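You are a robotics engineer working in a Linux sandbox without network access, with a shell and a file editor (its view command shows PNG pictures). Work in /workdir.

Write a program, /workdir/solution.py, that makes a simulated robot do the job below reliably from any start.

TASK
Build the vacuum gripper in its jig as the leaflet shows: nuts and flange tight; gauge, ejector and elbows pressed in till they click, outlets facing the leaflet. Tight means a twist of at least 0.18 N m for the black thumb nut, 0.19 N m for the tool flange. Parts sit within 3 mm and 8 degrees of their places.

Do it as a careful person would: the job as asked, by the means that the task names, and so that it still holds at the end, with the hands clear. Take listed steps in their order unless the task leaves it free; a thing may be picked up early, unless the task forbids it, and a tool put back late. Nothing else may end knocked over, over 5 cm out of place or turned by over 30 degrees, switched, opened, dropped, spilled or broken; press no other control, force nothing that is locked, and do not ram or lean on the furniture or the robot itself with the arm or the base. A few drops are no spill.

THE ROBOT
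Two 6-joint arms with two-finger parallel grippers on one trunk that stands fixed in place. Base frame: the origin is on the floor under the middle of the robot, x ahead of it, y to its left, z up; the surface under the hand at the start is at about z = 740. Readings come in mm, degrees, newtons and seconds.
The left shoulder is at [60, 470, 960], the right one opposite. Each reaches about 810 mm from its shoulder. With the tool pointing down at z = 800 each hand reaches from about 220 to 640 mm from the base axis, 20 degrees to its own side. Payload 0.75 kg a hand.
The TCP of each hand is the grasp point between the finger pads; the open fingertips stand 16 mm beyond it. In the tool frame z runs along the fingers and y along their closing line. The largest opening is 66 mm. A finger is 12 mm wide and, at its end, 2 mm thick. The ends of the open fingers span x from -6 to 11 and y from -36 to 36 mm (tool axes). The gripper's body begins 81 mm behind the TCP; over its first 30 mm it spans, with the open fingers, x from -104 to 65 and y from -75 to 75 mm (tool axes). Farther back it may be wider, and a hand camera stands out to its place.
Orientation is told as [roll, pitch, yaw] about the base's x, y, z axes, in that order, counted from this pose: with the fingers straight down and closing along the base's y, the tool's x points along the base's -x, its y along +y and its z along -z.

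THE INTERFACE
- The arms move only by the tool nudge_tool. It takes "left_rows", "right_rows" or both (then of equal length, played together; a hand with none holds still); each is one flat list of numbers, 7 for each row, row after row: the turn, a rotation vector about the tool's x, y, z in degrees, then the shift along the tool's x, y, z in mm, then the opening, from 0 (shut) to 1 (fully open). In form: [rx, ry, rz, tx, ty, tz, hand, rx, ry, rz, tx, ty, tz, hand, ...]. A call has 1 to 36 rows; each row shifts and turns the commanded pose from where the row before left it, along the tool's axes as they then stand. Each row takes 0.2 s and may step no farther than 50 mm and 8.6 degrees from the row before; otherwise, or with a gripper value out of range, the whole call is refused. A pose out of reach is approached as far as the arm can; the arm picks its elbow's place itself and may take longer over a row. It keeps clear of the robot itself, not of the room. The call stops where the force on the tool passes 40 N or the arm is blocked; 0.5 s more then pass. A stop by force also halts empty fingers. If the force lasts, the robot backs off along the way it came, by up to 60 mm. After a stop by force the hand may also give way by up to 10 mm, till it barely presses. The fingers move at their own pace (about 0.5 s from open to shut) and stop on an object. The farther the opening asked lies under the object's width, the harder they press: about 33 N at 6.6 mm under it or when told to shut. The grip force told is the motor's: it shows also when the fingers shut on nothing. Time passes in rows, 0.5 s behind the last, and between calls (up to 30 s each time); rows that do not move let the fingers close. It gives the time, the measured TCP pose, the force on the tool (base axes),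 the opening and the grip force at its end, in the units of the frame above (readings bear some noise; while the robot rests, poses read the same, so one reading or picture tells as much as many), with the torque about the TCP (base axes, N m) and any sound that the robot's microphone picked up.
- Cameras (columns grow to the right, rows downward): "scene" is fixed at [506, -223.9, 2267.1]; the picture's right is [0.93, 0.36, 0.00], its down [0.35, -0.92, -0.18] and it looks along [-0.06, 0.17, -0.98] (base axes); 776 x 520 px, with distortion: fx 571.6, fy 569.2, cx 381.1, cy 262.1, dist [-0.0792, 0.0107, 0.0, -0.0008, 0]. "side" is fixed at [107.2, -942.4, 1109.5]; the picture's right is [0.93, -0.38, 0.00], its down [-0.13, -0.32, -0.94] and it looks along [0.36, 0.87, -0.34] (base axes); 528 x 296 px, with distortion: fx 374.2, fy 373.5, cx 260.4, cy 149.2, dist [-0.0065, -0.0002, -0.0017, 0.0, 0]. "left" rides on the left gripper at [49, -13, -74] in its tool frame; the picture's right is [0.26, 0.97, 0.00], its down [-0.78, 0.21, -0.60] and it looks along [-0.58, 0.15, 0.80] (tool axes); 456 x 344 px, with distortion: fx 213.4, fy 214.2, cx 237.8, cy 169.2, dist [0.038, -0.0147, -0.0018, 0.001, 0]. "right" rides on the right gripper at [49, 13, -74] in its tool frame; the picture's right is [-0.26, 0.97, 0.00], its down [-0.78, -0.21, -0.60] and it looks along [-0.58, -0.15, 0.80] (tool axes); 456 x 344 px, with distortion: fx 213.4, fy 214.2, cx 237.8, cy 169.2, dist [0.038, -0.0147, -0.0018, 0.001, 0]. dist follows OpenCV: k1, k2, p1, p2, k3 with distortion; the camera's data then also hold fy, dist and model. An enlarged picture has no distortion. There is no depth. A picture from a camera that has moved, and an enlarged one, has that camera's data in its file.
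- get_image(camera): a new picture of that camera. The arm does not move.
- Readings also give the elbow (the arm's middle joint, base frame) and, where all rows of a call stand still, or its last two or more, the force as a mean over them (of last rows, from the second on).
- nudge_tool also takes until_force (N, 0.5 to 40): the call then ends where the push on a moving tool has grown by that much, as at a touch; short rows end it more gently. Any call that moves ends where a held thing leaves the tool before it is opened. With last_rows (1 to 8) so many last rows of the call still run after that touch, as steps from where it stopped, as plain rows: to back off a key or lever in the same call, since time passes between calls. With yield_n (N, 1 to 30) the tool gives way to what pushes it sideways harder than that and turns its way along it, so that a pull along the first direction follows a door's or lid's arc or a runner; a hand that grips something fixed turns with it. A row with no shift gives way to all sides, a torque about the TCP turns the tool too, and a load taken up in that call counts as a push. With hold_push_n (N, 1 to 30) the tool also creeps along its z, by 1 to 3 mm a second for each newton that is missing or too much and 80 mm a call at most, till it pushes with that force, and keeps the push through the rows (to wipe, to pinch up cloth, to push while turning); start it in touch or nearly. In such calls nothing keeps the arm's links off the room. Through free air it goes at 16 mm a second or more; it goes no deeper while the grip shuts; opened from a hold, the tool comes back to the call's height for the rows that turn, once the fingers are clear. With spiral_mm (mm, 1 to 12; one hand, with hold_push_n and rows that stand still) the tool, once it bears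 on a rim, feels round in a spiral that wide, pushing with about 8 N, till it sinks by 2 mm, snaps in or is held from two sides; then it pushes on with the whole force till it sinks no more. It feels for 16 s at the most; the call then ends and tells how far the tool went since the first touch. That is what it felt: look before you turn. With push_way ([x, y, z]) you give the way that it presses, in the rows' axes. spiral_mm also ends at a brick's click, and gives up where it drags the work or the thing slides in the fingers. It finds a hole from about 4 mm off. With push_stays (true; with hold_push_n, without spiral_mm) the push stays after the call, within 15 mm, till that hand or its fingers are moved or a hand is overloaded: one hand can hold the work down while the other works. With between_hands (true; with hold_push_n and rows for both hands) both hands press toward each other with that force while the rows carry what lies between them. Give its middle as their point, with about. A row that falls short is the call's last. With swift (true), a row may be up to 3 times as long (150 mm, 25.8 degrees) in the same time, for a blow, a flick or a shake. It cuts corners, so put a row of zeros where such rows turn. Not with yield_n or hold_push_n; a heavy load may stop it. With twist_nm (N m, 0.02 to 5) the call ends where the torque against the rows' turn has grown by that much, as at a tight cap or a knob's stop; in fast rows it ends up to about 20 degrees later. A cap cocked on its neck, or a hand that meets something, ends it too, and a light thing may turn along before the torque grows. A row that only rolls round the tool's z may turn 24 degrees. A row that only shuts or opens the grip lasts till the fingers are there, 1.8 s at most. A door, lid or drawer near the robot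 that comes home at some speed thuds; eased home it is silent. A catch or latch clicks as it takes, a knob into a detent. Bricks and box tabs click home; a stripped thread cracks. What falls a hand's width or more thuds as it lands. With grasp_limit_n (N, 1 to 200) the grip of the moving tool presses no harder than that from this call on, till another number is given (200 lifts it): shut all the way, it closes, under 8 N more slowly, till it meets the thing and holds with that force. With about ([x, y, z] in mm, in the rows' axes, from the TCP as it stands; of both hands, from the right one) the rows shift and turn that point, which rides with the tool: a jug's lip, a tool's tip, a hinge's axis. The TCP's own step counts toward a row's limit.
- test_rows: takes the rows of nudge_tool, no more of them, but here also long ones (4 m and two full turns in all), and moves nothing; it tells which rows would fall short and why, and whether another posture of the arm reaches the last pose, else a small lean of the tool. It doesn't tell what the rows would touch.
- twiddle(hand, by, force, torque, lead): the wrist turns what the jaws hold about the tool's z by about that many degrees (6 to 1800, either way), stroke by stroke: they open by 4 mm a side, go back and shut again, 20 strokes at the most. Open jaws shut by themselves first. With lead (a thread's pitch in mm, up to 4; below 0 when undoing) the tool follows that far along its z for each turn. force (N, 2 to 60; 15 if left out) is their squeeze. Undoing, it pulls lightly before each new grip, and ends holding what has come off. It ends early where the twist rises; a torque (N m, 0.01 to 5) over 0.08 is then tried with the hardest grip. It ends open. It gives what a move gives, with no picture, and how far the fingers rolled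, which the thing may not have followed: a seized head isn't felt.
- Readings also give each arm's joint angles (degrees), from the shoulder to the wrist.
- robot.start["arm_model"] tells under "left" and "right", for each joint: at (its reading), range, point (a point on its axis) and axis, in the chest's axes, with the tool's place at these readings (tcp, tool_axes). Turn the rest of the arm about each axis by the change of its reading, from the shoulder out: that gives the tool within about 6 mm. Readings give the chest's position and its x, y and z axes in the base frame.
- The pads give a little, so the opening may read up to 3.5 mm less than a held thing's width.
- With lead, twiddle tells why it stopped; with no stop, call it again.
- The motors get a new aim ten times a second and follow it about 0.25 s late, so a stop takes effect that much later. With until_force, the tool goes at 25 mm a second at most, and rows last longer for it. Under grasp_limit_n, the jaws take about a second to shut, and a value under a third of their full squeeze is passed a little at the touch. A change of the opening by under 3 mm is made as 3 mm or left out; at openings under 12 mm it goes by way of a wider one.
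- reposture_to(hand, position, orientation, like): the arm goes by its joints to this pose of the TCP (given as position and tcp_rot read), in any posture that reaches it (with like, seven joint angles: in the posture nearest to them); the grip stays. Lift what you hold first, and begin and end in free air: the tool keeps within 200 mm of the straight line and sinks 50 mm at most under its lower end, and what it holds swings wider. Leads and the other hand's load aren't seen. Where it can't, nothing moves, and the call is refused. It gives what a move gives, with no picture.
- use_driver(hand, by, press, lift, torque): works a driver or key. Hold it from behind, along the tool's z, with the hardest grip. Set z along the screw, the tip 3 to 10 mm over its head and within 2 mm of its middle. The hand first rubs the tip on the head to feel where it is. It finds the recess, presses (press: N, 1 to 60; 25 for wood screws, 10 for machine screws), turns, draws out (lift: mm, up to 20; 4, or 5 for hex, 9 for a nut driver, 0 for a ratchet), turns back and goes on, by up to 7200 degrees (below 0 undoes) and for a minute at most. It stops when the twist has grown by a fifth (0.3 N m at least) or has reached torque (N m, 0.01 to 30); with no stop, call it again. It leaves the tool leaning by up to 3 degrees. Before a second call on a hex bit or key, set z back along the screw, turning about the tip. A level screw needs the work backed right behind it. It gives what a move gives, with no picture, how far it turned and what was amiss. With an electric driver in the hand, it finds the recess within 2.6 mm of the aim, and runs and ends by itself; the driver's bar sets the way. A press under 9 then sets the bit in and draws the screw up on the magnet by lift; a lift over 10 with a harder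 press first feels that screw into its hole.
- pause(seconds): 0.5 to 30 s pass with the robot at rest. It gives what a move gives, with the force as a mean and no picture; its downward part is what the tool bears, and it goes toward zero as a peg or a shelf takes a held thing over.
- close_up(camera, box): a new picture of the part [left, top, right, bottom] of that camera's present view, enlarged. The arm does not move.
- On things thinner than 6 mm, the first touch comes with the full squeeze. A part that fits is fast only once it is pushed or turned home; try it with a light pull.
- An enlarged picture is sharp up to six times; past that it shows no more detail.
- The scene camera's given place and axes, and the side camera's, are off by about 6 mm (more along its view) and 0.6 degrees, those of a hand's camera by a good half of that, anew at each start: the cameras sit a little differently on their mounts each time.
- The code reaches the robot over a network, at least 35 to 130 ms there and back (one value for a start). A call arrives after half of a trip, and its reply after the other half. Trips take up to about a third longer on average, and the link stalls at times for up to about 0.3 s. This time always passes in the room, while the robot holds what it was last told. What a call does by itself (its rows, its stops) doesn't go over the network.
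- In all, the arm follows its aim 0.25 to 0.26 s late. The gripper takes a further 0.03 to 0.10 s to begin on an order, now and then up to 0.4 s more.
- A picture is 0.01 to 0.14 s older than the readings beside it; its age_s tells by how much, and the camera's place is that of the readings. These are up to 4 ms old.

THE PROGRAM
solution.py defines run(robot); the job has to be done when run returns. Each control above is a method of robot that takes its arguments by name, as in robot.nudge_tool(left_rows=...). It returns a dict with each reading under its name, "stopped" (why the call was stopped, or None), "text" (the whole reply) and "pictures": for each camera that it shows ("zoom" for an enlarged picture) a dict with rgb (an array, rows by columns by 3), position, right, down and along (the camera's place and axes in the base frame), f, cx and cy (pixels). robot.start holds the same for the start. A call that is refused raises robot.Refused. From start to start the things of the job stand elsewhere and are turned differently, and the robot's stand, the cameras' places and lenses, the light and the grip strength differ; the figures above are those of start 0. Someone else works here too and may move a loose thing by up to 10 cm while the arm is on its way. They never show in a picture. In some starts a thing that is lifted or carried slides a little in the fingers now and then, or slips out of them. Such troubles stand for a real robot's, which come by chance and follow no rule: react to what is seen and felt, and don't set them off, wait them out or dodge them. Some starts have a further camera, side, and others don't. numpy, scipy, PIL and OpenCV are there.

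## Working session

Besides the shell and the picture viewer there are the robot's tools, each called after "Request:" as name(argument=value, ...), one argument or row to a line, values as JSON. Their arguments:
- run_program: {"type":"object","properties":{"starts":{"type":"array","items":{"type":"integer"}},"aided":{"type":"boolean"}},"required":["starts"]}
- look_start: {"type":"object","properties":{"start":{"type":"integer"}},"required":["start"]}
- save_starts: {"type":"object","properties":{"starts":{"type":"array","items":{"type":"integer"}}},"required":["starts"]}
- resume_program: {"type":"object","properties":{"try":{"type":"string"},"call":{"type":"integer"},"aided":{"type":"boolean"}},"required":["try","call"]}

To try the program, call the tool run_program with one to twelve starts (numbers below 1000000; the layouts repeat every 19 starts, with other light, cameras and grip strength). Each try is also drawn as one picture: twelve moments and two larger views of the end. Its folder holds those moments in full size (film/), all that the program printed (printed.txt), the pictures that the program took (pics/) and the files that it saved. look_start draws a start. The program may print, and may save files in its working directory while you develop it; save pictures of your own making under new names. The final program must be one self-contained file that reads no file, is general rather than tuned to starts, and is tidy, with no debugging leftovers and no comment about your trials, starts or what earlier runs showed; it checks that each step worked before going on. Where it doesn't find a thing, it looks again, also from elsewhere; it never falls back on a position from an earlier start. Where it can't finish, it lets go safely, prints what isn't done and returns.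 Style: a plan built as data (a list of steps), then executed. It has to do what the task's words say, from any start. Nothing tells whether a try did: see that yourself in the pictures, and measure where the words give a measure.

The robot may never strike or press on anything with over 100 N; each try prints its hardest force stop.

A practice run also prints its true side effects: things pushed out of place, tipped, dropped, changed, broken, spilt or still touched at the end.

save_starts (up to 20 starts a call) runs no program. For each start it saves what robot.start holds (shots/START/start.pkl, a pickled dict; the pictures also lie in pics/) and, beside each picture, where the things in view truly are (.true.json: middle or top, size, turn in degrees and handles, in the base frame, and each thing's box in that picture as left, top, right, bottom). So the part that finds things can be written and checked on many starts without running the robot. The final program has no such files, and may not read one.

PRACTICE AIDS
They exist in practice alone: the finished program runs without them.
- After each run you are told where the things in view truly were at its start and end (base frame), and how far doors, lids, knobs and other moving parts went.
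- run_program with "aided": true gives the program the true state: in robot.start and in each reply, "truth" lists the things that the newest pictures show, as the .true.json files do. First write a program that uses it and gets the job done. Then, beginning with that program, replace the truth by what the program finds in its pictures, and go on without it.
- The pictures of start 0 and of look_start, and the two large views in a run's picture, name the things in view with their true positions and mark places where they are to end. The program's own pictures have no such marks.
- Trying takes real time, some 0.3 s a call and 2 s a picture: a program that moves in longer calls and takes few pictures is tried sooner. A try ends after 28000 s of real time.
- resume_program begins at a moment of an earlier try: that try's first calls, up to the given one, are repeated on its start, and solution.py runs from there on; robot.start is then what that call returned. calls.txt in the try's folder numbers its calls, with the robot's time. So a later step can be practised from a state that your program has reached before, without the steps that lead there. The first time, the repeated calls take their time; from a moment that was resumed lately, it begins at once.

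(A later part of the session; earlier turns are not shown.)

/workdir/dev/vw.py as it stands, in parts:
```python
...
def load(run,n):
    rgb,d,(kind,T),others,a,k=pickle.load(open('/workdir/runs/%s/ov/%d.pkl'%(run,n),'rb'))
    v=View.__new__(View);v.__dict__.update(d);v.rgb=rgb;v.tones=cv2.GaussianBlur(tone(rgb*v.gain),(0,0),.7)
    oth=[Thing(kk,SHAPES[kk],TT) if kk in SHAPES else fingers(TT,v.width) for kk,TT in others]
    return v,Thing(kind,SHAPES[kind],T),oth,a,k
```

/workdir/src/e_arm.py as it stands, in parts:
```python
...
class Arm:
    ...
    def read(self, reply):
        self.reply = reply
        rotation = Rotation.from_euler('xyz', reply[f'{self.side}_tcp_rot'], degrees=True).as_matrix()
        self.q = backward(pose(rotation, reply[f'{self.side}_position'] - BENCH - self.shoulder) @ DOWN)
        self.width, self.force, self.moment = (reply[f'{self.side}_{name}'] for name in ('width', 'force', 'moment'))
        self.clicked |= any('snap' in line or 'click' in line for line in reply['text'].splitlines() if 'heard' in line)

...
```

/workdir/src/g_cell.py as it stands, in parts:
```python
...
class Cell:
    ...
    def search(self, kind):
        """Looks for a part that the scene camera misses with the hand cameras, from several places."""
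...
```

```bash
cd /workdir; cat src/f_planner.py; cat src/g_cell.py
```

```text
# ---------------------------------------------------------------------------- grasps and regrasps

@dataclass(eq=False)
class Grasp:
    """The hand's pose in a part's frame, the part's width between the fingers and a cost for a poor hold."""
    hand: np.ndarray
    width: float
    cost: float = 0.0

    def opening(self, spare):
        return min(self.width + spare, OPEN)


def fan(centre, way, width, depth, leans, cost=0.0, rolls=(0,), frame=np.eye(4)):
    """Grasps from above that lean about a closing line, level or rolled, and whose fingertips pass the centre by depth."""
    lines = frame @ shift(*centre) @ turn('z', way) @ turn('x', rolls)
    return [Grasp(line @ turn('y', lean) @ DOWN @ shift(*[0, 0, depth] - TIP), width, cost) for line in lines for lean in leans]


def both_ways(centre, way, *rest):
    return fan(centre, way, *rest) + fan(centre, way + 180, *rest)


def from_the_sides(x, z, way, width, depth, cost, rolls=(0,)):
    """Grasps of a fitting that lies on either side."""
    return [grasp for side in (-1, 1)
            for grasp in both_ways((x, side * z, 0), way, width, depth, LEANS[:9], cost, rolls, turn('x', side * 90))]


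def across_the_bar(y, cost):
    """Grasps across the bar: square on, or askew to reach farther or keep off a neighbour."""
    leans = LEANS[:7] + (-40, 40)
    return both_ways((0, y, 10), 90, 40, 3, leans, cost) + both_ways((0, y, 12.5), 90, 42, 3, leans, cost + 0.7, (-12, 12))


LEANS = (0, -12, 12, -22, 22, -33, 33, -45, 45, -56, 56)
SIDEWAYS = [side * lean for lean in (32, 40, 48, 56, 70, 80, 90, 100, 112, 124, 135) for side in (-1, 1)]
UPENDING = (-135, -124, -90, -70, 70, 90, 124, 135)
GRASPS = {
    'plunger': [grasp for way in range(0, 90, 15) for grasp in fan((0, 0, 72), way, 10, 3, LEANS)],
    'spring': fan((0, 0, 18), 0, 20.6, 3, LEANS + UPENDING[2:6]),
    'nut': fan((-2, 0, 8.5), 0, 27.5, 2, LEANS[:1]) + fan((0, 0, 9), 0, 27.5, 2, LEANS[1:]) + fan((0, 0, 7), 0, 27.5, 1, UPENDING),
    'flange': fan((-2, 0, 45), 0, 50, 3, LEANS[:1]) + fan((0, 0, 46), 0, 50, 3, LEANS[1:]) + fan((0, 0, 26), 0, 26, 3, UPENDING),
    'gauge': fan((0, 0, 36), 0, 40, 3, LEANS + UPENDING),
    'ejector': (both_ways((0, 0, 28), 0, 20, 4, LEANS + UPENDING) + both_ways((11, 0, 28), 90, 58, 3, SIDEWAYS, 0.3)
                + from_the_sides(-13, 26, 0, 28, 3, 0.3) + from_the_sides(13, 26, 0, 28, 3, 0.3)
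                + from_the_sides(29, 28, 0, 14, 3, 0.8, (0, -15, 15))),
    'elbow': (both_ways((0, 0, 27), 0, 18, 3, LEANS) + both_ways((8.5, 0, 29), 90, 35, 2, SIDEWAYS, 0.3)
              + from_the_sides(17, 29, 0, 15, 3, 0.6, (0, -15, 15)) + from_the_sides(0, 15, 90, 18, 2.5, 0.5, (0, -20, 20))
              + from_the_sides(0, 19, 0, 38, 2, 1.0)),
    'bar': across_the_bar(0, 0.0) + across_the_bar(-18, 1.0) + across_the_bar(18, 1.0),
}


def feasible(kind, grasps):
    """The grasps in which the open gripper is clear of the part itself."""
    part = Thing(kind, SHAPES[kind], np.eye(4))
    return [grasp for grasp in grasps if clearance(*Arm.balls([grasp.hand], grasp.opening(7)), [part]) > 1]


GRASPS = {kind: feasible(kind, grasps) for kind, grasps in GRASPS.items()}
END_GRASPS = feasible('bar', [grasp for y in (-160, -112, -67, 67, 112, 160) for grasp in across_the_bar(y, 0.0)])
HOVER, HOP_COST = 55.0, 2.5


@dataclass
class Hop:
    """One carry: an arm takes the part, as it is at start, by a grasp and sets it down at end."""
    arm: Arm
    grasp: Grasp
    start: np.ndarray
    end: np.ndarray
    last: bool


def on_the_bar(T):
    return T[..., 2, 3] > 60


def approach(hand, rise):
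    """Poses of the hand on its way down, in along its fingers and up."""
    ways = (0, 0), (0, 12), (0, 30), (0, HOVER), (30, HOVER), (65, HOVER), (15, 0), (45, 0), (rise, 0)
    return np.array([shift(z=up) @ hand @ shift(z=-back) for up, back in ways])


class Stations:
    """The cost of holding a part at each of some places, for each of its like turns, each grasp and each arm.

    Collisions are only looked for where a route would use a hold.
    """

    def __init__(self, kind, places, arms, things, rise=45.0, costs=0.0, grasps=None):
        self.grasps, self.things, self.rise, self.arms = grasps or GRASPS[kind], things, rise, arms
        self.poses = np.array(places)[:, None] @ turn('z', np.arange(FOLDS[kind]) * 360 / FOLDS[kind])
        hands = self.poses[:, :, None] @ np.array([grasp.hand for grasp in self.grasps])
        self.costs = np.full(hands.shape[:3] + (len(arms),), np.inf)
        self.checked = np.zeros(hands.shape[:3], bool)
        slopes = hands[..., 2, :3]
        usable = (slopes[..., 2] < -0.54) & (abs(slopes[..., 1]) < 0.45) & (slopes @ TIP + hands[..., 2, 3] > 3)
        lean = np.degrees(np.arccos(np.clip(-slopes[..., 2], -1, 1)))
        gaze = np.degrees(np.arccos(np.clip(slopes @ [0.5, 0.0, -0.86], -1, 1)))
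        basic = 0.5 * (lean / 45) ** 2 + 6 * slopes[..., 1] ** 2 + (np.maximum(gaze - 55, 0) / 25) ** 2
        basic += np.reshape(costs, (-1, 1, 1)) + [grasp.cost for grasp in self.grasps]
        hands = hands[usable]
        for index, arm in enumerate(arms):
            strains = [strain(arm.joints_for(T)) for T in (hands, hands @ shift(z=-HOVER), shift(z=rise) @ hands)]
            tried = sum((norm(hands[:, :3, 3] - T[:3, 3]) < 40) & ((hands * T)[:, :3, :3].sum((1, 2)) > 2.85) for T in arm.mishaps)
            self.costs[..., index][usable] = basic[usable] + np.max(strains, 0) + tried
        self.least = self.costs.min(1)

    def confirm(self, place, grasp, side):
        """Tells whether the cheapest hold of this sort keeps its cost; gives the part's pose for it as well."""
        like = self.costs[place, :, grasp, side].argmin()
        entry, T = (place, like, grasp), self.poses[place, like]
        if self.checked[entry]:
            return True, T
        hands, opening = approach(T @ self.grasps[grasp].hand, self.rise), self.grasps[grasp].opening(7)
        centres, radii = Arm.balls(hands, opening)
        gap = min(clearance(centres, radii, self.things, 14.0), 3 * (centres[:, 2] - radii).min())
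        gaps = np.array([min(gap, 4 + arm.body_room(arm.joints_for(hands), opening)) for arm in self.arms])
        extra = np.where(gaps < 1.5, np.inf, 3 * (1 - gaps / 14) ** 3)
        self.checked[entry], self.costs[entry] = True, self.costs[entry] + extra
        self.least[place] = self.costs[place].min(0)
        return extra[side] == 0, T


def cheapest_route(start, goal, relays, aside):
    """The cheapest list of (stations, place, grasp, arm), two for each carry, with its cost."""
    holding = start.least[0]
    trail = [(holding, None)]
    for hop in range(5 if relays else 0):
        arriving = (relays.least + holding).reshape(len(relays.least), -1)
        arriving[on_the_bar(relays.poses[:, 0]) & aside & (hop == 0)] = np.inf
        leaving = relays.least + arriving.min(1)[:, None, None] + HOP_COST
        holding = leaving.min(0)
        trail.append((holding, (leaving.argmin(0), arriving.argmin(1))))
    totals = np.array([goal.least + holding for holding, _ in trail])
    totals[:int(aside)] = np.inf
    hops, place, *hold = np.unravel_index(totals.argmin(), totals.shape)
    route = [(goal, place, *hold)]
    for _, (places, holds) in trail[hops:0:-1]:
        place = places[tuple(hold)]
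        route.append((relays, place, *hold))
        hold = np.unravel_index(holds[place], holding.shape)
        route.append((relays, place, *hold))
    return [(start, 0, *hold)] + route[::-1], totals.min()


def find_route(start, goal, relays=None, aside=False):
    """The cheapest route that is free of collisions, as a list of hops, with its cost. If aside, it first goes to the bench."""
    while True:
        route, cost = cheapest_route(start, goal, relays, aside)
        if cost == np.inf:
            return [], cost
        results = [stations.confirm(*hold) for stations, *hold in route]
        if all(kept for kept, _ in results):
            return [Hop(start.arms[route[k][3]], start.grasps[route[k][2]], results[k][1], results[k + 1][1], k + 2 == len(route))
                    for k in range(0, len(route), 2)], cost


def cheapest_place(stations, side):
    """The best pose on the bench, if any, for a part that an arm holds in the stations' only grasp."""
    while stations:
        costs = np.where(on_the_bar(stations.poses[:, 0]), np.inf, stations.least[:, 0, side])
        if costs.min() == np.inf:
            break
        kept, T = stations.confirm(costs.argmin(), 0, side)
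        if kept:
            return T
    return None

# ---------------------------------------------------------------------------- the plan

@dataclass(frozen=True)
class Step:
    """What to do with which kind of part, and where along the jig."""
    action: str
    kind: str = ''
    y: float = 0.0

    def __str__(self):
        return f'{self.action} the {self.kind} at {self.y:+.0f} mm' if self.kind else self.action.replace('_', ' ')


@dataclass(frozen=True)
class Seat:
    """The height of a part's place, how far over that the part enters it and sits loosely, and how far it is let fall."""
    height: float
    entry: float
    loose: float = 0.0
    fall: float = 0.0


SEATS = {'plunger': Seat(8, 27), 'spring': Seat(36, 69, 0, 15), 'bar': Seat(68, 37), 'nut': Seat(88, 17, 9),
         'flange': Seat(76, 12, 5), 'gauge': Seat(76, 12, 1), 'ejector': Seat(76, 12, 1), 'elbow': Seat(76, 12, 1)}
PITCH = {'nut': 1.5, 'flange': 1.25}
INNER_FIRST = (-45, 45, -135, 135)
PLAN = [
    Step('look_round'), Step('make_room'),
    *(Step('place', 'plunger', y) for y in INNER_FIRST),
    *(Step('place', 'spring', y) for y in INNER_FIRST),
    Step('place', 'bar'),
    *(Step(action, 'nut', y) for y in INNER_FIRST for action in ('place', 'tighten')),
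    Step('place', 'flange'), Step('tighten', 'flange'),
    *(Step(action, kind, y) for kind, y in (('gauge', 90), ('ejector', -90), ('elbow', 177), ('elbow', -177))
      for action in ('place', 'press')),
    Step('stand_back'),
]
PLACINGS = [step for step in PLAN if step.action == 'place']


# ---------------------------------------------------------------------------- knowing the bench

# But for its stem, the ejector looks much the same after this turn.
FLIP = shift(z=26) @ turn('x', 180) @ shift(z=-26)


def coincide(kind, A, B, height=4.5):
    """Whether two poses of a part are the same, as far as the cameras can tell."""
    off = to_twist(inverse(A) @ B)
    return norm(off[:2]) < 4 and abs(off[2]) < height and norm(np.r_[off[3:5], wrap(off[5], 360 / FOLDS[kind])]) < 9


class Cell:
    """The two arms and what is known about the things on the bench."""

    def __init__(self, robot):
        self.robot = robot
        self.arms = [Arm(robot, 'left'), Arm(robot, 'right')]
        self.jig, self.bench, self.near_edge = None, None, AREA[0][0]
        self.things, self.placed = [], {}

    def besides(self, *things):
        return [thing for thing in self.things if thing not in things]

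    def loose(self, *kinds):
        return [thing for thing in self.besides(*self.placed.values()) if thing.kind in (kinds or COUNTS)]

    def goal(self, step):
        return self.jig.T @ shift(0, step.y, SEATS[step.kind].height)

    def foreseen(self, steps):
        """The parts of these steps, in their places."""
        return [self.placed.get(step) or Thing(step.kind, SHAPES[step.kind], self.goal(step)) for step in steps]

    def use(self, arm):
        """Gets this arm ready and the others out of the way."""
        for other in self.arms:
            if other is not arm:
                other.park()
        if arm:
            arm.wake()

    def in_the_work(self, part):
        """Whether a part stands in a nest, on a rod or in a port."""
        x, y, z = carry(inverse(self.jig.T), part.T[:3, 3])
        over_place = any(step.kind == part.kind and np.hypot(x, y - step.y) < 8 for step in PLACINGS)
        return on_the_bar(part.T) or (over_place and z > 6 and tilt(part.T) < 15)

    def survey(self):
        """Maps the bench with the scene camera."""
        self.use(None)
        view = scan(self.robot)
        survey = Survey(view)
        self.jig = self.jig or find_large(view, 'jig', (-3, 0, 3), [])[0]
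        kept = [*self.placed.values(), *filter(self.in_the_work, self.loose())]
        for thing in (self.jig, *kept):
            survey.accept(thing, 7)
        holder = find_large(view, 'holder', range(-12, 13, 4), survey.things)[0]
        survey.accept(holder, 7)
        wanted = {kind: count - sum(part.kind == kind for part in kept) for kind, count in COUNTS.items()}
        if wanted.pop('bar'):
            survey.accept(find_bar(view, survey.things)[0], 7)
        survey.accept(survey.find_leaflet(), 15)
        self.things, self.bench = survey.things, survey.bench
        self.near_edge = AREA[0][1] - 2 * GRAIN * (np.flatnonzero(self.bench.any(1))[-1] + 3)
        for part in survey.find_parts(wanted):
            self.bed(part, view)

    def bed(self, part, view):
        """Corrects the pose of a part that lies on the jig or the holder, wholly or in part."""
        plates = [thing for thing in self.things if thing.kind in ('jig', 'holder')]
        for _ in range(2 if gap_between(part, plates, 1.0) < -0.5 else 0):
            part.T = bedded(part, plates)
            part.T = track([view], part, self.besides(part), (2, 2, 0.01, 2, 2, 5)).T

    def search(self, kind):
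        """Looks for a part that the scene camera misses with the hand cameras, from several places."""
        for arm, swing in itertools.product(self.arms, (-60, -35, -10, 20)):
            self.use(arm)
            arm.travel(arm.tucked(swing * arm.sign), self.things, OPEN)
            whole = arm.look(self.scenery(arm), [(x, y, 0) for x in AREA[0] for y in AREA[1]])
            view = stitch([blanked(whole, [fingers(arm.hand, arm.width)])])
            survey = Survey(view, self.bench)
            for thing in self.things:
                survey.accept(thing, 9)
            for part in survey.find_parts({kind: 1}):
                self.things.append(part)
                self.bed(part, view)
                return [part]
        raise Trouble(f'no {kind} was found')

    def calibrate(self, arm):
        self.use(arm)
        views = []
        for q in arm.viewpoints(self.jig, self.things, 10):
            arm.travel(q, self.things, OPEN)
            views.append(arm.look(self.scenery(arm)))
            arm.sight(views[-1], self.jig, self.besides(self.jig))
        arm.sight_fingers(views)

    def scenery(self, arm, *without):
        held = [arm.load.at(arm.hand @ arm.load.T)] if arm.load else []
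        return [*self.besides(*without), *held, fingers(arm.hand, arm.width)]

    def measure(self, arm, part, search):
        """Measures a part at rest with the hand camera. It may be propped up on something."""
        margins = np.array([-search, search])[:, None, None] * [1, 1, 0]
        view, others = arm.look(self.scenery(arm), carry(part.T, part.shape.corners) + margins), self.scenery(arm, part)
        yaw, tip = 0.01 if is_round(part) else 8, 0.4 if tilt(part.T) < 3 else 3
        fit = track([view], part, others, (search / 2, search / 2, 0.7, tip, tip, yaw), search=search)
        if part.kind == 'ejector':
            flipped = track([view], part.at(fit.T @ FLIP), others, (2, 2, 0.7, tip, tip, 3))
            fit = flipped if flipped.share > fit.share + 0.1 else fit
        if fit.share < 0.75:
            propped = track([view], part.at(fit.T), others, (5, 5, 4, 10, 10, yaw), reach=4)
            fit = propped if propped.share > fit.share + 0.12 else fit
        if fit.share < 0.45:
            self.things.remove(part)
            raise Trouble(f'the {part.kind} is not where it was')
        part.T = fit.T

    def inspect(self, arm, grasp):
        """Measures the part in the fingers."""
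        if abs(arm.width + 1.4 - grasp.width) > 4.5:
            raise Trouble(f'the {arm.load.kind} is not held as planned')
        part = arm.load.at(arm.hand @ arm.load.T)
        view = arm.look(self.scenery(arm), carry(part.T, part.shape.corners))
        others, frame = [*self.things, fingers(arm.hand, arm.width)], arm.hand @ shift(*TIP)
        usual = 1.2, 0.5, 1.0, 3.0 if part.kind == 'bar' else 1.0, 1.5, 1.0
        fit = track([view], part, others, usual, frame)
        if fit.share < 0.75:
            slid = track([view], part, others, (5, 0.7, 5, 3, 10, 3), frame, search=10, reach=4)
            slid = track([view], part.at(slid.T), others, usual, frame)
            fit = slid if slid.share > fit.share + 0.1 else fit
        if fit.share < 0.35:
            raise Trouble(f'the {part.kind} has moved in the fingers')
        arm.load.T = inverse(arm.hand) @ fit.T

    def locate(self, arm, goal):
        """A place in the jig or on the bar as this arm sees it from here, which takes out what its calibration left."""
        placed = list(self.placed.values())
        hosts = placed[8:] if len(placed) > 8 else [self.jig, *placed[:4]]
        work = Thing('work', Shape(*(solid.moved(thing.T) for thing in hosts for solid in thing.shape.solids)), np.eye(4))
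        view = arm.look(self.scenery(arm))
        fit = track([view], work, self.scenery(arm, *hosts), (2.5, 2.5, 1.5, 0.5, 0.5, 0.5), shift(*goal[:3, 3]), reach=4)
        if fit.count > 40 and fit.share < 0.3:
            raise Trouble('the work does not stand in the jig')
        return fit.T @ goal if fit.share > 0.45 else goal

    def examine(self, arm, part, heights=(0,)):
        """The pose of a part that is thought to be in the work, maybe by these heights higher; None if it is not there."""
        goal = self.locate(arm, part.T)
        guesses = [part.at(shift(z=height) @ goal) for height in heights]
        view = arm.look(self.scenery(arm), np.vstack([carry(guess.T, part.shape.corners) for guess in guesses]))
        others, spread = self.scenery(arm, part), (1, 1, 3, 1.5, 1.5, 0.01 if is_round(part) else 5)
        fits = [track([view], guess, others, spread, guess.T, reach=3) for guess in guesses]
        fit = max(fits, key=lambda fit: fit.share * (1.15 if fit is fits[0] else 1))
        return part.T @ inverse(goal) @ fit.T if fit.share > 0.45 else None

    def confirm(self, arm, part):
        """Looks whether a part sits where it is thought to; gives how far it is over that."""
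        seen = self.examine(arm, part)
        if seen is None or not coincide(part.kind, part.T, seen, 6.0):
            raise Trouble(f'the {part.kind} does not sit in its place')
        return seen[2, 3] - part.T[2, 3]
```

```bash
cd /workdir; cat > dev/tg.py <<'EOF'
# grips in tighten steps: absolute tip height, force
import sys,glob,pickle,re,numpy as np
np.set_printoptions(precision=1,suppress=True,linewidth=220)
for run in sys.argv[1:]:
  for d in sorted(glob.glob('/workdir/runs/%s*'%run)):
    try: tr=pickle.load(open(d+'/trace.pkl','rb'))
    except Exception: continue
    L=open(d+'/out.txt').read().splitlines()
    steps=[(l,int(re.search(r'call (\d+)',l).group(1))) for l in L if l.startswith('STEP') or l.startswith('END')]
    for (l,a),(_,b) in zip(steps,steps[1:]):
        if 'tighten' not in l: continue
        g=[t for t in tr if a<=t[0]<=b and t[3].startswith('grip') and t[9]<(30 if 'nut' in l else 53)]
        if not g: continue
        z=[(t[6][:3,:3]@[2.8,0,16]+t[6][:3,3])[2] for t in g]
        lean=np.degrees(np.arccos(-g[0][6][2,2]))
        print(d[-12:],l[13:36],'lean%2.0f el%3.0f'%(lean,g[0][5][2]),'z0 %.1f'%z[0],'last',np.array(z[-6:]),'Fz',np.array([t[8][2] for t in g[-6:]]).round().astype(int))
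EOF
python3 dev/tg.py 040
```

```text
040_start133 en the nut at -45 mm  c lean12 el 30 z0 102.8 last [98.3 98.3 95.3 96.  97.4 96.5] Fz [1 1 0 0 0 3]
040_start133 en the nut at +45 mm  c lean 0 el 60 z0 103.9 last [102.9 105.1 105.1 105.1 105.4 105.4] Fz [ 1  5  2  4  0 -2]
040_start136 en the nut at -45 mm  c lean 0 el 45 z0 103.9 last [101.1 100.3  98.4  98.1  96.4  94. ] Fz [ 0  0  0  0 -1  1]
040_start136 en the nut at +45 mm  c lean 0 el 70 z0 103.3 last [102.4 100.   98.3  98.   95.9  95. ] Fz [0 2 2 0 2 1]
040_start136 en the nut at -135 mm   lean 0 el 39 z0 102.0 last [101.2 100.3  98.2 100.4  95.9  95. ] Fz [ 1  1  0  2  1 -1]
040_start136 en the nut at +135 mm   lean 0 el 86 z0 102.7 last [100.2  98.7  97.6  97.4  96.2  94.6] Fz [1 0 0 0 0 2]
040_start136 en the flange at +0 mm  lean 1 el 58 z0 122.7 last [122.7 121.9 122.2 121.1 119.7] Fz [ 4 -3 -1  0  4]
040_start138 en the nut at -45 mm  c lean 0 el 74 z0 104.0 last [101.  101.4 100.   97.8  97.2  94.8] Fz [1 0 3 0 0 2]
040_start138 en the nut at +45 mm  c lean 0 el 91 z0 104.1 last [102.5 101.   99.2  98.4  96.9  96. ] Fz [ 0 -1  1  0  2  7]
040_start140 en the nut at -45 mm  c lean12 el 27 z0 103.7 last [100.7  96.4  98.1  94.6  96.5  96.1] Fz [ 0  3  0  0  8 10]
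040_start140 en the nut at +45 mm  c lean 0 el 58 z0 107.8 last [104.8 102.7 101.  101.6  98.9  98. ] Fz [ 3 -1  3  2  2  3]
040_start140 en the nut at -135 mm   lean 0 el 53 z0 106.7 last [95.4 95.6 96.8 96.5 96.8 97.7] Fz [ 1  0 -3  0  1 -2]
040_start191 en the nut at -45 mm  c lean 0 el 56 z0 106.1 last [102.9 101.  100.2  99.4  98.1  96.7] Fz [5 2 0 2 0 2]
040_start196 en the nut at -45 mm  c lean12 el 30 z0 104.8 last [ 99.6 101.5  97.3  97.8  96.2  94.8] Fz [ 2 -1  0 -1  3  0]
040_start196 en the nut at +45 mm  c lean12 el 26 z0 106.4 last [ 98.9  98.  100.   96.5  97.1  95.4] Fz [0 2 2 3 2 3]
040_start196 en the nut at -135 mm   lean 0 el 56 z0 102.7 last [101.5 101.1  99.4  96.7  96.   94.7] Fz [ 1  2  1  0  4 -1]
040_start196 en the nut at +135 mm   lean 1 el 59 z0 104.2 last [102.5 100.1  98.4  96.7  96.3  93.9] Fz [0 3 0 0 0 0]
040_start196 en the flange at +0 mm  lean23 el 29 z0 124.7 last [122.9 123.5 121.1 120.3 120.3 119.8] Fz [ 6  0  2 -1  3 -1]
040_start201 en the nut at -45 mm  c lean12 el 29 z0 103.8 last [100.   97.3  97.7  95.4  96.2  94.5] Fz [-2  7  1  3  5  0]
040_start201 en the nut at +45 mm  c lean12 el 26 z0 104.5 last [93.1 98.2 94.  94.  93.  95.7] Fz [ 1  0  2  0  0 -1]
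040_start203 en the nut at -45 mm  c lean33 el 27 z0 103.2 last [97.2 99.3 97.8 96.8 95.2 94.7] Fz [1 4 1 2 5 3]
040_start203 en the nut at +45 mm  c lean22 el 28 z0 105.3 last [95.6 97.2 96.  96.8 95.3 96.7] Fz [2 1 2 0 1 0]
040_start203 en the nut at -135 mm   lean 1 el 33 z0 104.2 last [102.8 100.4  99.9  97.8  96.1  95.3] Fz [ 0  3  0 -1  0  1]
040_start203 en the nut at +135 mm   lean 1 el 32 z0 103.5 last [103.1 100.3  98.4  98.1  97.5  97.7] Fz [-1  3 -1  0  0  0]
040_start203 en the flange at +0 mm  lean33 el 28 z0 122.3 last [122.2 121.  120.4 121.8 120.3 120.3] Fz [0 0 1 2 4 6]
040_start208 en the nut at -45 mm  c lean 0 el 57 z0 102.2 last [100.7  99.1 100.   97.7  94.8  95.2] Fz [5 0 0 2 2 2]
040_start208 en the nut at +45 mm  c lean12 el 27 z0 104.3 last [98.3 97.4 97.  97.3 96.7 94.1] Fz [0 0 0 2 0 1]
040_start208 en the nut at -135 mm   lean 0 el 77 z0 102.8 last [99.3 99.6 97.3 97.7 96.4 94.4] Fz [0 0 3 0 0 4]
040_start208 en the nut at +135 mm   lean 0 el 54 z0 104.2 last [100.1  99.4  98.6  98.1  96.2  94.2] Fz [0 2 0 0 4 0]
040_start208 en the flange at +0 mm  lean 1 el 39 z0 122.6 last [122.6 123.1 122.  119.6 120.1] Fz [1 1 0 1 0]
040_start218 en the nut at -45 mm  c lean22 el 26 z0 105.1 last [98.  97.5 98.3 96.9 95.1 95.3] Fz [0 2 6 1 3 2]
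040_start218 en the nut at +45 mm  c lean 0 el 42 z0 104.4 last [103.7 101.2  99.2  97.5  97.4  96. ] Fz [-1  1  0  0 -2  4]
040_start218 en the nut at -135 mm   lean 1 el 36 z0 102.6 last [101.4 100.2  97.5  97.5  95.6  93.7] Fz [1 0 2 0 1 1]
040_start218 en the nut at +135 mm   lean 0 el 65 z0 103.1 last [101.5 100.1 100.4  98.1  97.   94.7] Fz [3 2 0 0 1 1]
040_start218 en the flange at +0 mm  lean12 el 29 z0 126.1 last [122.2 122.7 119.9 121.5 119.6 120.5] Fz [5 6 0 1 4 3]
040_start220 en the nut at -45 mm  c lean12 el 29 z0 102.9 last [97.5 96.4 96.8 97.  95.1 97.5] Fz [-1  4  1 -1  6  0]
040_start220 en the nut at +45 mm  c lean12 el 26 z0 105.3 last [100.4  97.5  96.2  95.7  94.5  94.5] Fz [ 0  0  1 -1  1  0]
040_start220 en the nut at -135 mm   lean 0 el 54 z0 102.9 last [100.2  99.9  99.3  98.5  96.5  94.7] Fz [-1  0  6  3  0  3]
040_start220 en the nut at +135 mm   lean 1 el 51 z0 102.9 last [100.4  99.5  98.9  97.5  95.5  95.9] Fz [2 0 1 0 0 0]
040_start220 en the flange at +0 mm  lean33 el 29 z0 125.9 last [124.5 122.3 122.9 121.2 121.2 120.4] Fz [0 2 1 3 1 0]
040_start224 en the nut at -45 mm  c lean12 el 29 z0 103.6 last [97.4 98.9 97.8 96.1 94.3 96.8] Fz [ 0  0 -1  4  3  0]
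040_start224 en the nut at +45 mm  c lean 0 el 57 z0 103.2 last [100.6  99.6  98.4  96.9  96.4  95.3] Fz [ 1  3  0 -1 -2  2]
040_start224 en the nut at -135 mm   lean12 el 27 z0 102.8 last [97.4 95.4 95.9 95.  93.8 94.6] Fz [ 4  1 -1  6  5  3]
040_start224 en the nut at +135 mm   lean 0 el 74 z0 103.8 last [99.9 99.8 99.2 97.2 94.9 94. ] Fz [ 3 -1  0  2  1  1]
040_start224 en the flange at +0 mm  lean 0 el 42 z0 123.3 last [123.3 122.  121.4 120.1 119.3] Fz [1 0 3 1 1]
```

```bash
cd /workdir; cat runs/040_start140/out.txt | cut -c1-200 | grep -n "STEP 1[5-9]" ; awk '/STEP 11/,/Not done/' runs/040_start140/out.txt | cut -c1-200 | grep -v "inspect\|held" | head -90
```

```text
206:STEP 15 place the nut at -135 mm  call 1081 t 1730 real 2141 cpu 121
222:STEP 16 tighten the nut at -135 mm  call 1116 t 1774 real 2191 cpu 123
STEP 11 place the nut at -45 mm  call 663 t 850 real 985 cpu 92
  hop c663 nut left g1 lean 12/12 from [339.  89.   0.] to [434.   3.  97.] yaw -44
    #68 measure nut 0.83 n245 [ 0.8  0.   1.   0.1 -0.1  0. ]
    lower c675 n4 take left 0.3 [-0.   0.6 -0.3  0.4  0.  -0. ] F[-1.3  1.6  4. ] M[-0.06 -0.06  0.04] w41.2
  DROP nut from [343.  82. 160.] call 679
    [680 nudge_tool] heard: thud
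!!! place the nut at -45 mm: dropped ['transfer', 'bring', 'travel'] call 681
  survey c701 jig(433,48) hol(460,-297) lea(784,93) gau(267,-324) fla(426,-438) eje(650,-346/89) nut(674,-234) nut(331,-424) elb(294,-135/89) elb(363,-215/90) nut(259,-55) nut(381,49/90)
  hop c701 nut left g1 lean 12/12 from [260. -55.   0.] to [434.   3.  97.] yaw -74
    #70 measure nut 0.86 n247 [ 0.8  0.2  0.   0.  -0.1  0. ]
    lower c709 n4 take left -1.4 [ 0.6 -1.   1.4 -0.5 -0.2  0.1] F[-3.6 10.6  3. ] M[0.07 0.07 0.06] w41.9
    #73 locate work 0.90 n78 [ 0.  -1.4  0.2  0.1 -0.1  0.1]
    lower c732 n11 insert left 2.9 [-0.4  0.2 -2.9 -0.1  0.2 -0.2] F[-5.   6.4  8.4] M[-0.09  0.03 -0.02] w26.7
    #74 locate work 1.00 n136 [-0.1 -1.6  0.4  0.2  0.   0.2]
    #75 examine nut 0.85 n246 [-0.3  0.7  0.2 -0.4 -0.6 -0. ]
STEP 12 tighten the nut at -45 mm  call 737 t 942 real 1093 cpu 106
    #76 locate work 0.95 n139 [ 0.2 -1.3  0.2 -0.4 -0.6  0. ]
    [771 nudge_tool] stopped in row 4 (left hand): the torque grew by the amount asked; the commanded pose is now the measured one
    [816 nudge_tool] stopped in row 3 (left hand): the torque grew by the amount asked; the commanded pose is now the measured one
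    [843 nudge_tool] stopped in row 5 (left hand): the torque grew by the amount asked; the commanded pose is now the measured one
    [883 nudge_tool] stopped in row 3 (left hand): the torque grew by the amount asked; the commanded pose is now the measured one
    [924 nudge_tool] stopped in row 24 (left hand): the torque grew by the amount asked; the commanded pose is now the measured one
    [933 nudge_tool] stopped in row 8 (left hand): the torque grew by the amount asked; the commanded pose is now the measured one
    screw left 12 155.0 togo -97 free 0.10 130:0.10 85:0.12 68:0.15 47s:-0.11 0.18 0.15 0.21 0.11 0.21 0.10 0.12 0.14 17s:-0.00 0.47
    #77 locate work 0.80 n145 [ 0.8  0.1  7.  -1.   0.8  0.1]
    #78 examine nut 0.85 n247 [ 0.2  0.6  2.1 -0.5  0.9 -0. ]
STEP 13 place the nut at +45 mm  call 939 t 1416 real 1705 cpu 109
  hop c939 nut right g6 lean 33/33 from [ 332. -425.    0.] to [433.  93.  97.] yaw -149
    #79 measure nut 0.07 n247 [ 5.9  7.7 -0.1 -0.1 -0.   0. ]
    #80 measure nut 0.09 n247 [ 0.8  1.8  1.1 10.3 -4.7  0. ]
!!! place the nut at +45 mm: the nut is not where it was ['transfer', 'reach_for', 'measure'] call 944
  survey c962 jig(433,48) hol(460,-297) lea(784,93) gau(267,-323) fla(426,-438) eje(650,-346/89) nut(674,-234) nut(340,-354) elb(294,-135/89) elb(363,-215/90) nut(381,49/90)
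  hop c962 nut right g5 lean 33/33 from [ 675. -234.    0.] to [433.  93.  97.] yaw 60
    #81 measure nut 0.80 n270 [-1.4  2.1  1.9  0.1 -0.   0. ]
    lower c974 n6 take left -2.6 [ 1.8  0.3  2.6  1.5 -0.3  0.6] F[-7.1 -3.1  2.2] M[ 0.05 -0.06 -0.09] w41.5
    #84 locate work 0.78 n101 [ 3.2  2.5  5.  -0.9  0.4  0.5]
    lower c995 n10 insert left -0.6 [ 0.4  0.8  0.6 -0.2 -0.3 -0.3] F[1.2 4.4 2.2] M[-0.02  0.13 -0.11] w26.4
    #85 locate work 0.82 n133 [ 3.1  3.2  4.7 -0.8  0.1  0.5]
    #86 examine nut 0.83 n269 [-1.4 -1.3 -3.4  1.2 -0.  -0. ]
STEP 14 tighten the nut at +45 mm  call 1000 t 1498 real 1806 cpu 119
    #87 locate work 0.73 n118 [ 1.1  1.   3.5 -0.5  0.1  0.2]
    [1069 nudge_tool] stopped in row 21 (left hand): the torque grew by the amount asked; the commanded pose is now the measured one
    screw left 0 305.0 togo -43 free 0.12 67:0.10 237:0.10 66:0.12 239:0.14 30:0.17 35:0.16 48s:-0.24 0.30 0.28 0.25 0.26 0.35 0.40 0.46
    #88 locate work 0.93 n107 [ 0.4  2.1  1.5 -0.7 -0.2  0.1]
    #89 examine nut 0.84 n247 [-1.   0.7  4.  -0.4  1.4 -0. ]
STEP 15 place the nut at -135 mm  call 1081 t 1730 real 2141 cpu 121
  hop c1081 nut right g0 lean 0/0 from [ 340. -354.    0.] to [434. -87.  97.] yaw 75
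    #90 measure nut 0.87 n249 [-0.5  1.9  1.3  0.1 -0.1 -0. ]
    lower c1091 n4 take left -1.4 [ 1.6  0.5  1.4  0.1 -0.2  0.1] F[-1.4 -1.1  1.8] M[-0.01  0.01 -0.06] w41.2
    #97 locate work 0.36 n88 [ 0.1  1.5  2.   0.2 -0.  -0.4]
    lower c1111 n10 insert left 4.8 [-1.4  0.5 -4.8 -0.4 -0.1  0.2] F[-0.4 -1.3  7.6] M[-0.07  0.09  0.01] w26.4
    #98 locate work 0.52 n203 [ 1.8  1.5  2.8  0.1 -0.1  0.2]
    #99 examine nut 0.86 n261 [-1.8 -0.9 -0.1 -0.5  0.7  0. ]
STEP 16 tighten the nut at -135 mm  call 1116 t 1774 real 2191 cpu 123
    #100 locate work 0.64 n90 [ 1.3  0.1  2.4 -0.3 -1.2  0. ]
    screw right 0 305.0 togo 634 free 0.14 237:0.18 67:0.12 237:0.15 67:0.17 237:0.12 68:0.15 237:0.10 67:0.14 237:0.13 67:0.14
!!! tighten the nut at -135 mm: the fingers do not hold what they are to turn ['run', 'take_hold', 'check_grip'] call 1168
  survey c1188 jig(433,48) hol(460,-297) lea(783,93) gau(267,-323) fla(426,-438) eje(650,-346/89) elb(294,-135/89) elb(363,-215/90) nut(381,49/90)
    #101 locate work 0.00 n0 [0. 0. 0. 0. 0. 0.]
    screw right 0 305.0 togo 634 free 0.12 
!!! tighten the nut at -135 mm: the fingers do not hold what they are to turn ['run', 'take_hold', 'check_grip'] call 1197
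  survey c1217 jig(433,48) hol(460,-297) lea(783,93) fla(426,-438) eje(650,-346/89) elb(294,-135/89) elb(363,-215/90) nut(381,49/90) gau(267,-323)
    #102 locate work 0.07 n99 [ 0.  -2.1 -0.7  0.1 -0.  -0.1]
!!! tighten the nut at -135 mm: the work does not stand in the jig ['perform', 'tighten', 'locate'] call 1220
  survey c1238 jig(433,48) hol(460,-297) lea(783,93) gau(267,-324) eje(650,-346/89) elb(294,-135/89) elb(363,-215/90) fla(426,-438) nut(482,171/89)
    #103 locate work 0.00 n0 [0. 0. 0. 0. 0. 0.]
    screw right 0 305.0 togo 634 free 0.12 
!!! tighten the nut at -135 mm: the fingers do not hold what they are to turn ['run', 'take_hold', 'check_grip'] call 1250
  survey c1270 jig(433,48) hol(460,-297) lea(781,96) eje(650,-346/89) elb(294,-135/89) fla(426,-438) elb(363,-215/90) nut(381,49/90) gau(267,-323)
    #104 locate work 0.00 n0 [0. 0. 0. 0. 0. 0.]
    screw right 0 305.0 togo 634 free 0.12 
!!! tighten the nut at -135 mm: the fingers do not hold what they are to turn ['run', 'take_hold', 'check_grip'] call 1283
  survey c1303 jig(433,48) hol(460,-297) lea(783,93) gau(267,-324) eje(650,-346/89) elb(294,-135/89) fla(426,-438) elb(363,-215/90) nut(380,49/90)
    #105 locate work 0.07 n98 [ 0.9 -1.8 -0.8  0.   0.1 -0. ]
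!!! tighten the nut at -135 mm: the work does not stand in the jig ['perform', 'tighten', 'locate'] call 1306
  survey c1324 jig(433,48) hol(460,-297) lea(783,93) eje(650,-346/89) elb(294,-135/89) fla(426,-438) elb(363,-215/90) nut(381,49/89) gau(267,-324)
    #106 locate work 0.00 n0 [0. 0. 0. 0. 0. 0.]
    screw right 0 305.0 togo 634 free 0.12 
!!! tighten the nut at -135 mm: the fingers do not hold what they are to turn ['run', 'take_hold', 'check_grip'] call 1334
  survey c1354 jig(433,48) hol(460,-297) lea(783,93) fla(426,-438) eje(650,-346/89) elb(294,-135/89) elb(363,-215/90) nut(381,49/90) gau(267,-324)
    #107 locate work 0.06 n99 [-0.5 -2.1  0.1 -0.1  0.1  0.5]
!!! tighten the nut at -135 mm: the work does not stand in the jig ['perform', 'tighten', 'locate'] call 1357
!!! Not done: tighten the nut at -135 mm; place the nut at +135 mm; tighten the nut at +135 mm; place the flange at +0 mm; tighten the flange at +0 mm; place the gauge at +90 mm; press the gauge at +9
```

```bash
cd /workdir
cp -r src /tmp/src_c10a
python3 - <<'EOF'
import glob,re,numpy as np
rows=[]
for d in sorted(glob.glob('/workdir/runs/03[67]_*')+glob.glob('/workdir/runs/040_*')):
    try: L=open(d+'/out.txt').read().splitlines()
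    except: continue
    st=None;out=[]
    for l in L:
        if l.startswith('STEP'): st=int(l.split()[1])
        m=re.search(r'locate work ([\d.]+) n(\d+) \[(.*)\]',l)
        if m and st in (12,14,16,18,20) and float(m.group(1))>0.45:
            out.append('%d:%.1f'%(st,float(m.group(3).split()[2])))
    print(d[-12:],' '.join(out))
EOF
```

```text
036_start115 12:1.4 12:1.4 14:-0.4 14:0.1 16:0.6 16:0.2 18:-0.5 18:-1.0 20:1.0 20:0.5
036_start117 12:1.1
036_start118 12:1.1 12:1.4 12:1.5 14:1.3 14:0.7 16:0.3 16:0.2 18:0.9 18:0.3 20:1.6 20:1.0
036_start119 12:0.1 12:0.5 14:-0.4 14:-0.2 16:0.3 16:0.3 18:-0.4 18:-0.6 20:0.5 20:0.1
036_start120 12:1.1 12:0.9 14:0.6 14:0.3 16:0.1 16:-0.1 18:0.8 18:0.6 20:1.2 20:1.1
036_start121 12:-0.4 12:0.0 14:-0.1 14:-0.5 16:-0.4 16:-0.3 18:-0.3 18:-0.3 20:0.1 20:-0.1
036_start124 12:0.2 12:0.6 14:0.2 14:-0.1 16:0.4 16:0.2 18:-0.2 18:-0.8 20:-0.1 20:-0.1
036_start126 12:0.3 12:0.6 14:1.5 14:0.6 16:-0.7 16:-0.5 18:0.4 18:0.4 20:1.1 20:1.1
036_start128 12:0.0 12:0.4 14:0.1 14:-0.0 16:-0.4 16:-0.1 18:0.5 18:-1.4 20:0.5 20:0.5
036_start129 12:0.7 12:1.1 12:0.9 12:1.1 14:0.8 14:0.8 16:0.7 16:-0.0 18:0.4 18:0.3 20:0.9 20:1.1
036_start131 12:0.1 12:0.5 14:0.7 14:1.2 16:-0.6 16:-1.3 18:0.7 18:0.8 20:0.5 20:0.5
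036_start132 12:0.7 12:0.8 14:0.3 14:0.8 16:0.2 16:-1.6 18:-0.1 18:0.0 20:0.8 20:-0.7
037_start133 12:1.3 12:0.8 14:0.9 14:0.2 16:-0.0 16:-0.7 18:-0.2 18:-0.2 20:1.0 20:0.8
037_start135 12:0.2 12:0.8 14:0.4 14:0.2 16:-0.0 16:-1.0 18:0.0 18:-0.4 20:1.4 20:0.6
037_start136 12:0.2 12:0.3 14:0.4 14:0.2 16:-0.3 16:0.2 18:-0.3 18:-0.5 20:1.4 20:0.5
037_start138 12:0.6 12:0.7 14:-0.1 14:-0.2 16:0.3 16:-0.7 18:-0.4 18:0.4 20:0.6 20:0.6
037_start139 12:0.6 12:1.0 14:0.7 14:0.5 16:0.3 16:-0.2 18:0.2 18:-0.3 20:2.2 20:1.2
037_start140 12:0.9 12:0.9 14:0.8 14:0.1 16:0.6 16:0.4 18:0.3 18:-0.1 20:0.9 20:1.1
037_start141 12:0.8 12:0.9 14:0.7 14:0.1 16:0.4 16:-0.8 18:0.4 18:-0.1 20:1.0 20:0.6
037_start142 12:1.5 12:0.7 14:-0.1 14:-0.0 16:-0.2 16:-2.2 18:-0.4 18:-1.9 20:0.1 20:0.8
037_start144 12:1.2 12:1.5 14:0.4 14:0.7 16:0.5 16:0.2 18:0.1 18:-0.1 20:1.6 20:1.1
037_start146 12:0.2 12:1.0 14:0.6 14:0.6 16:0.3 16:0.3 18:-0.4 18:0.1 20:0.9 20:0.6
037_start148 12:0.4 12:0.9 14:0.8 14:0.3 16:0.8 16:0.5 18:-0.1 18:0.2 20:0.6 20:0.2
037_start149 12:1.0 12:1.6 14:0.3 14:0.6 16:-0.0 16:-0.3 18:-0.0 18:-0.3 20:1.2 20:0.8
040_start133 12:0.6 12:5.5 14:1.6 14:2.3 14:1.6 14:1.5 14:0.9 14:1.5 14:1.5 14:2.0
040_start136 12:0.4 12:0.3 14:0.7 14:0.5 16:0.3 16:0.2 18:-0.3 18:-0.1 20:0.8 20:-0.0
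040_start138 12:1.0 12:0.7 14:0.9 14:0.8
040_start140 12:0.2 12:7.0 14:3.5 14:1.5 16:2.4
040_start191 12:2.0 12:1.3
040_start196 12:0.9 12:-0.2 14:0.9 14:0.9 16:0.2 16:-0.3 18:0.2 18:0.2 20:1.1 20:0.6
040_start201 12:0.3 12:0.1 14:1.3
040_start203 12:0.3 12:0.7 14:0.8 14:1.3 16:0.5 16:-0.7 18:0.9 18:0.3 20:1.3 20:1.4
040_start208 12:0.3 12:-0.2 14:0.4 14:0.5 16:-0.2 16:-0.5 18:0.4 18:-0.0 20:0.7 20:0.5
040_start218 12:0.7 12:1.3 14:0.9 14:-0.3 16:-0.4 16:-1.3 18:0.8 18:-0.4 20:0.9 20:-0.3
040_start220 12:-0.3 12:1.0 14:0.7 14:0.9 16:0.7 16:0.6 18:0.2 18:-0.5 20:2.0 20:1.4
040_start224 12:0.6 12:0.1 14:0.8 14:0.6 16:-1.1 16:0.0 18:-0.3 18:0.1 20:0.5 20:-0.0
```

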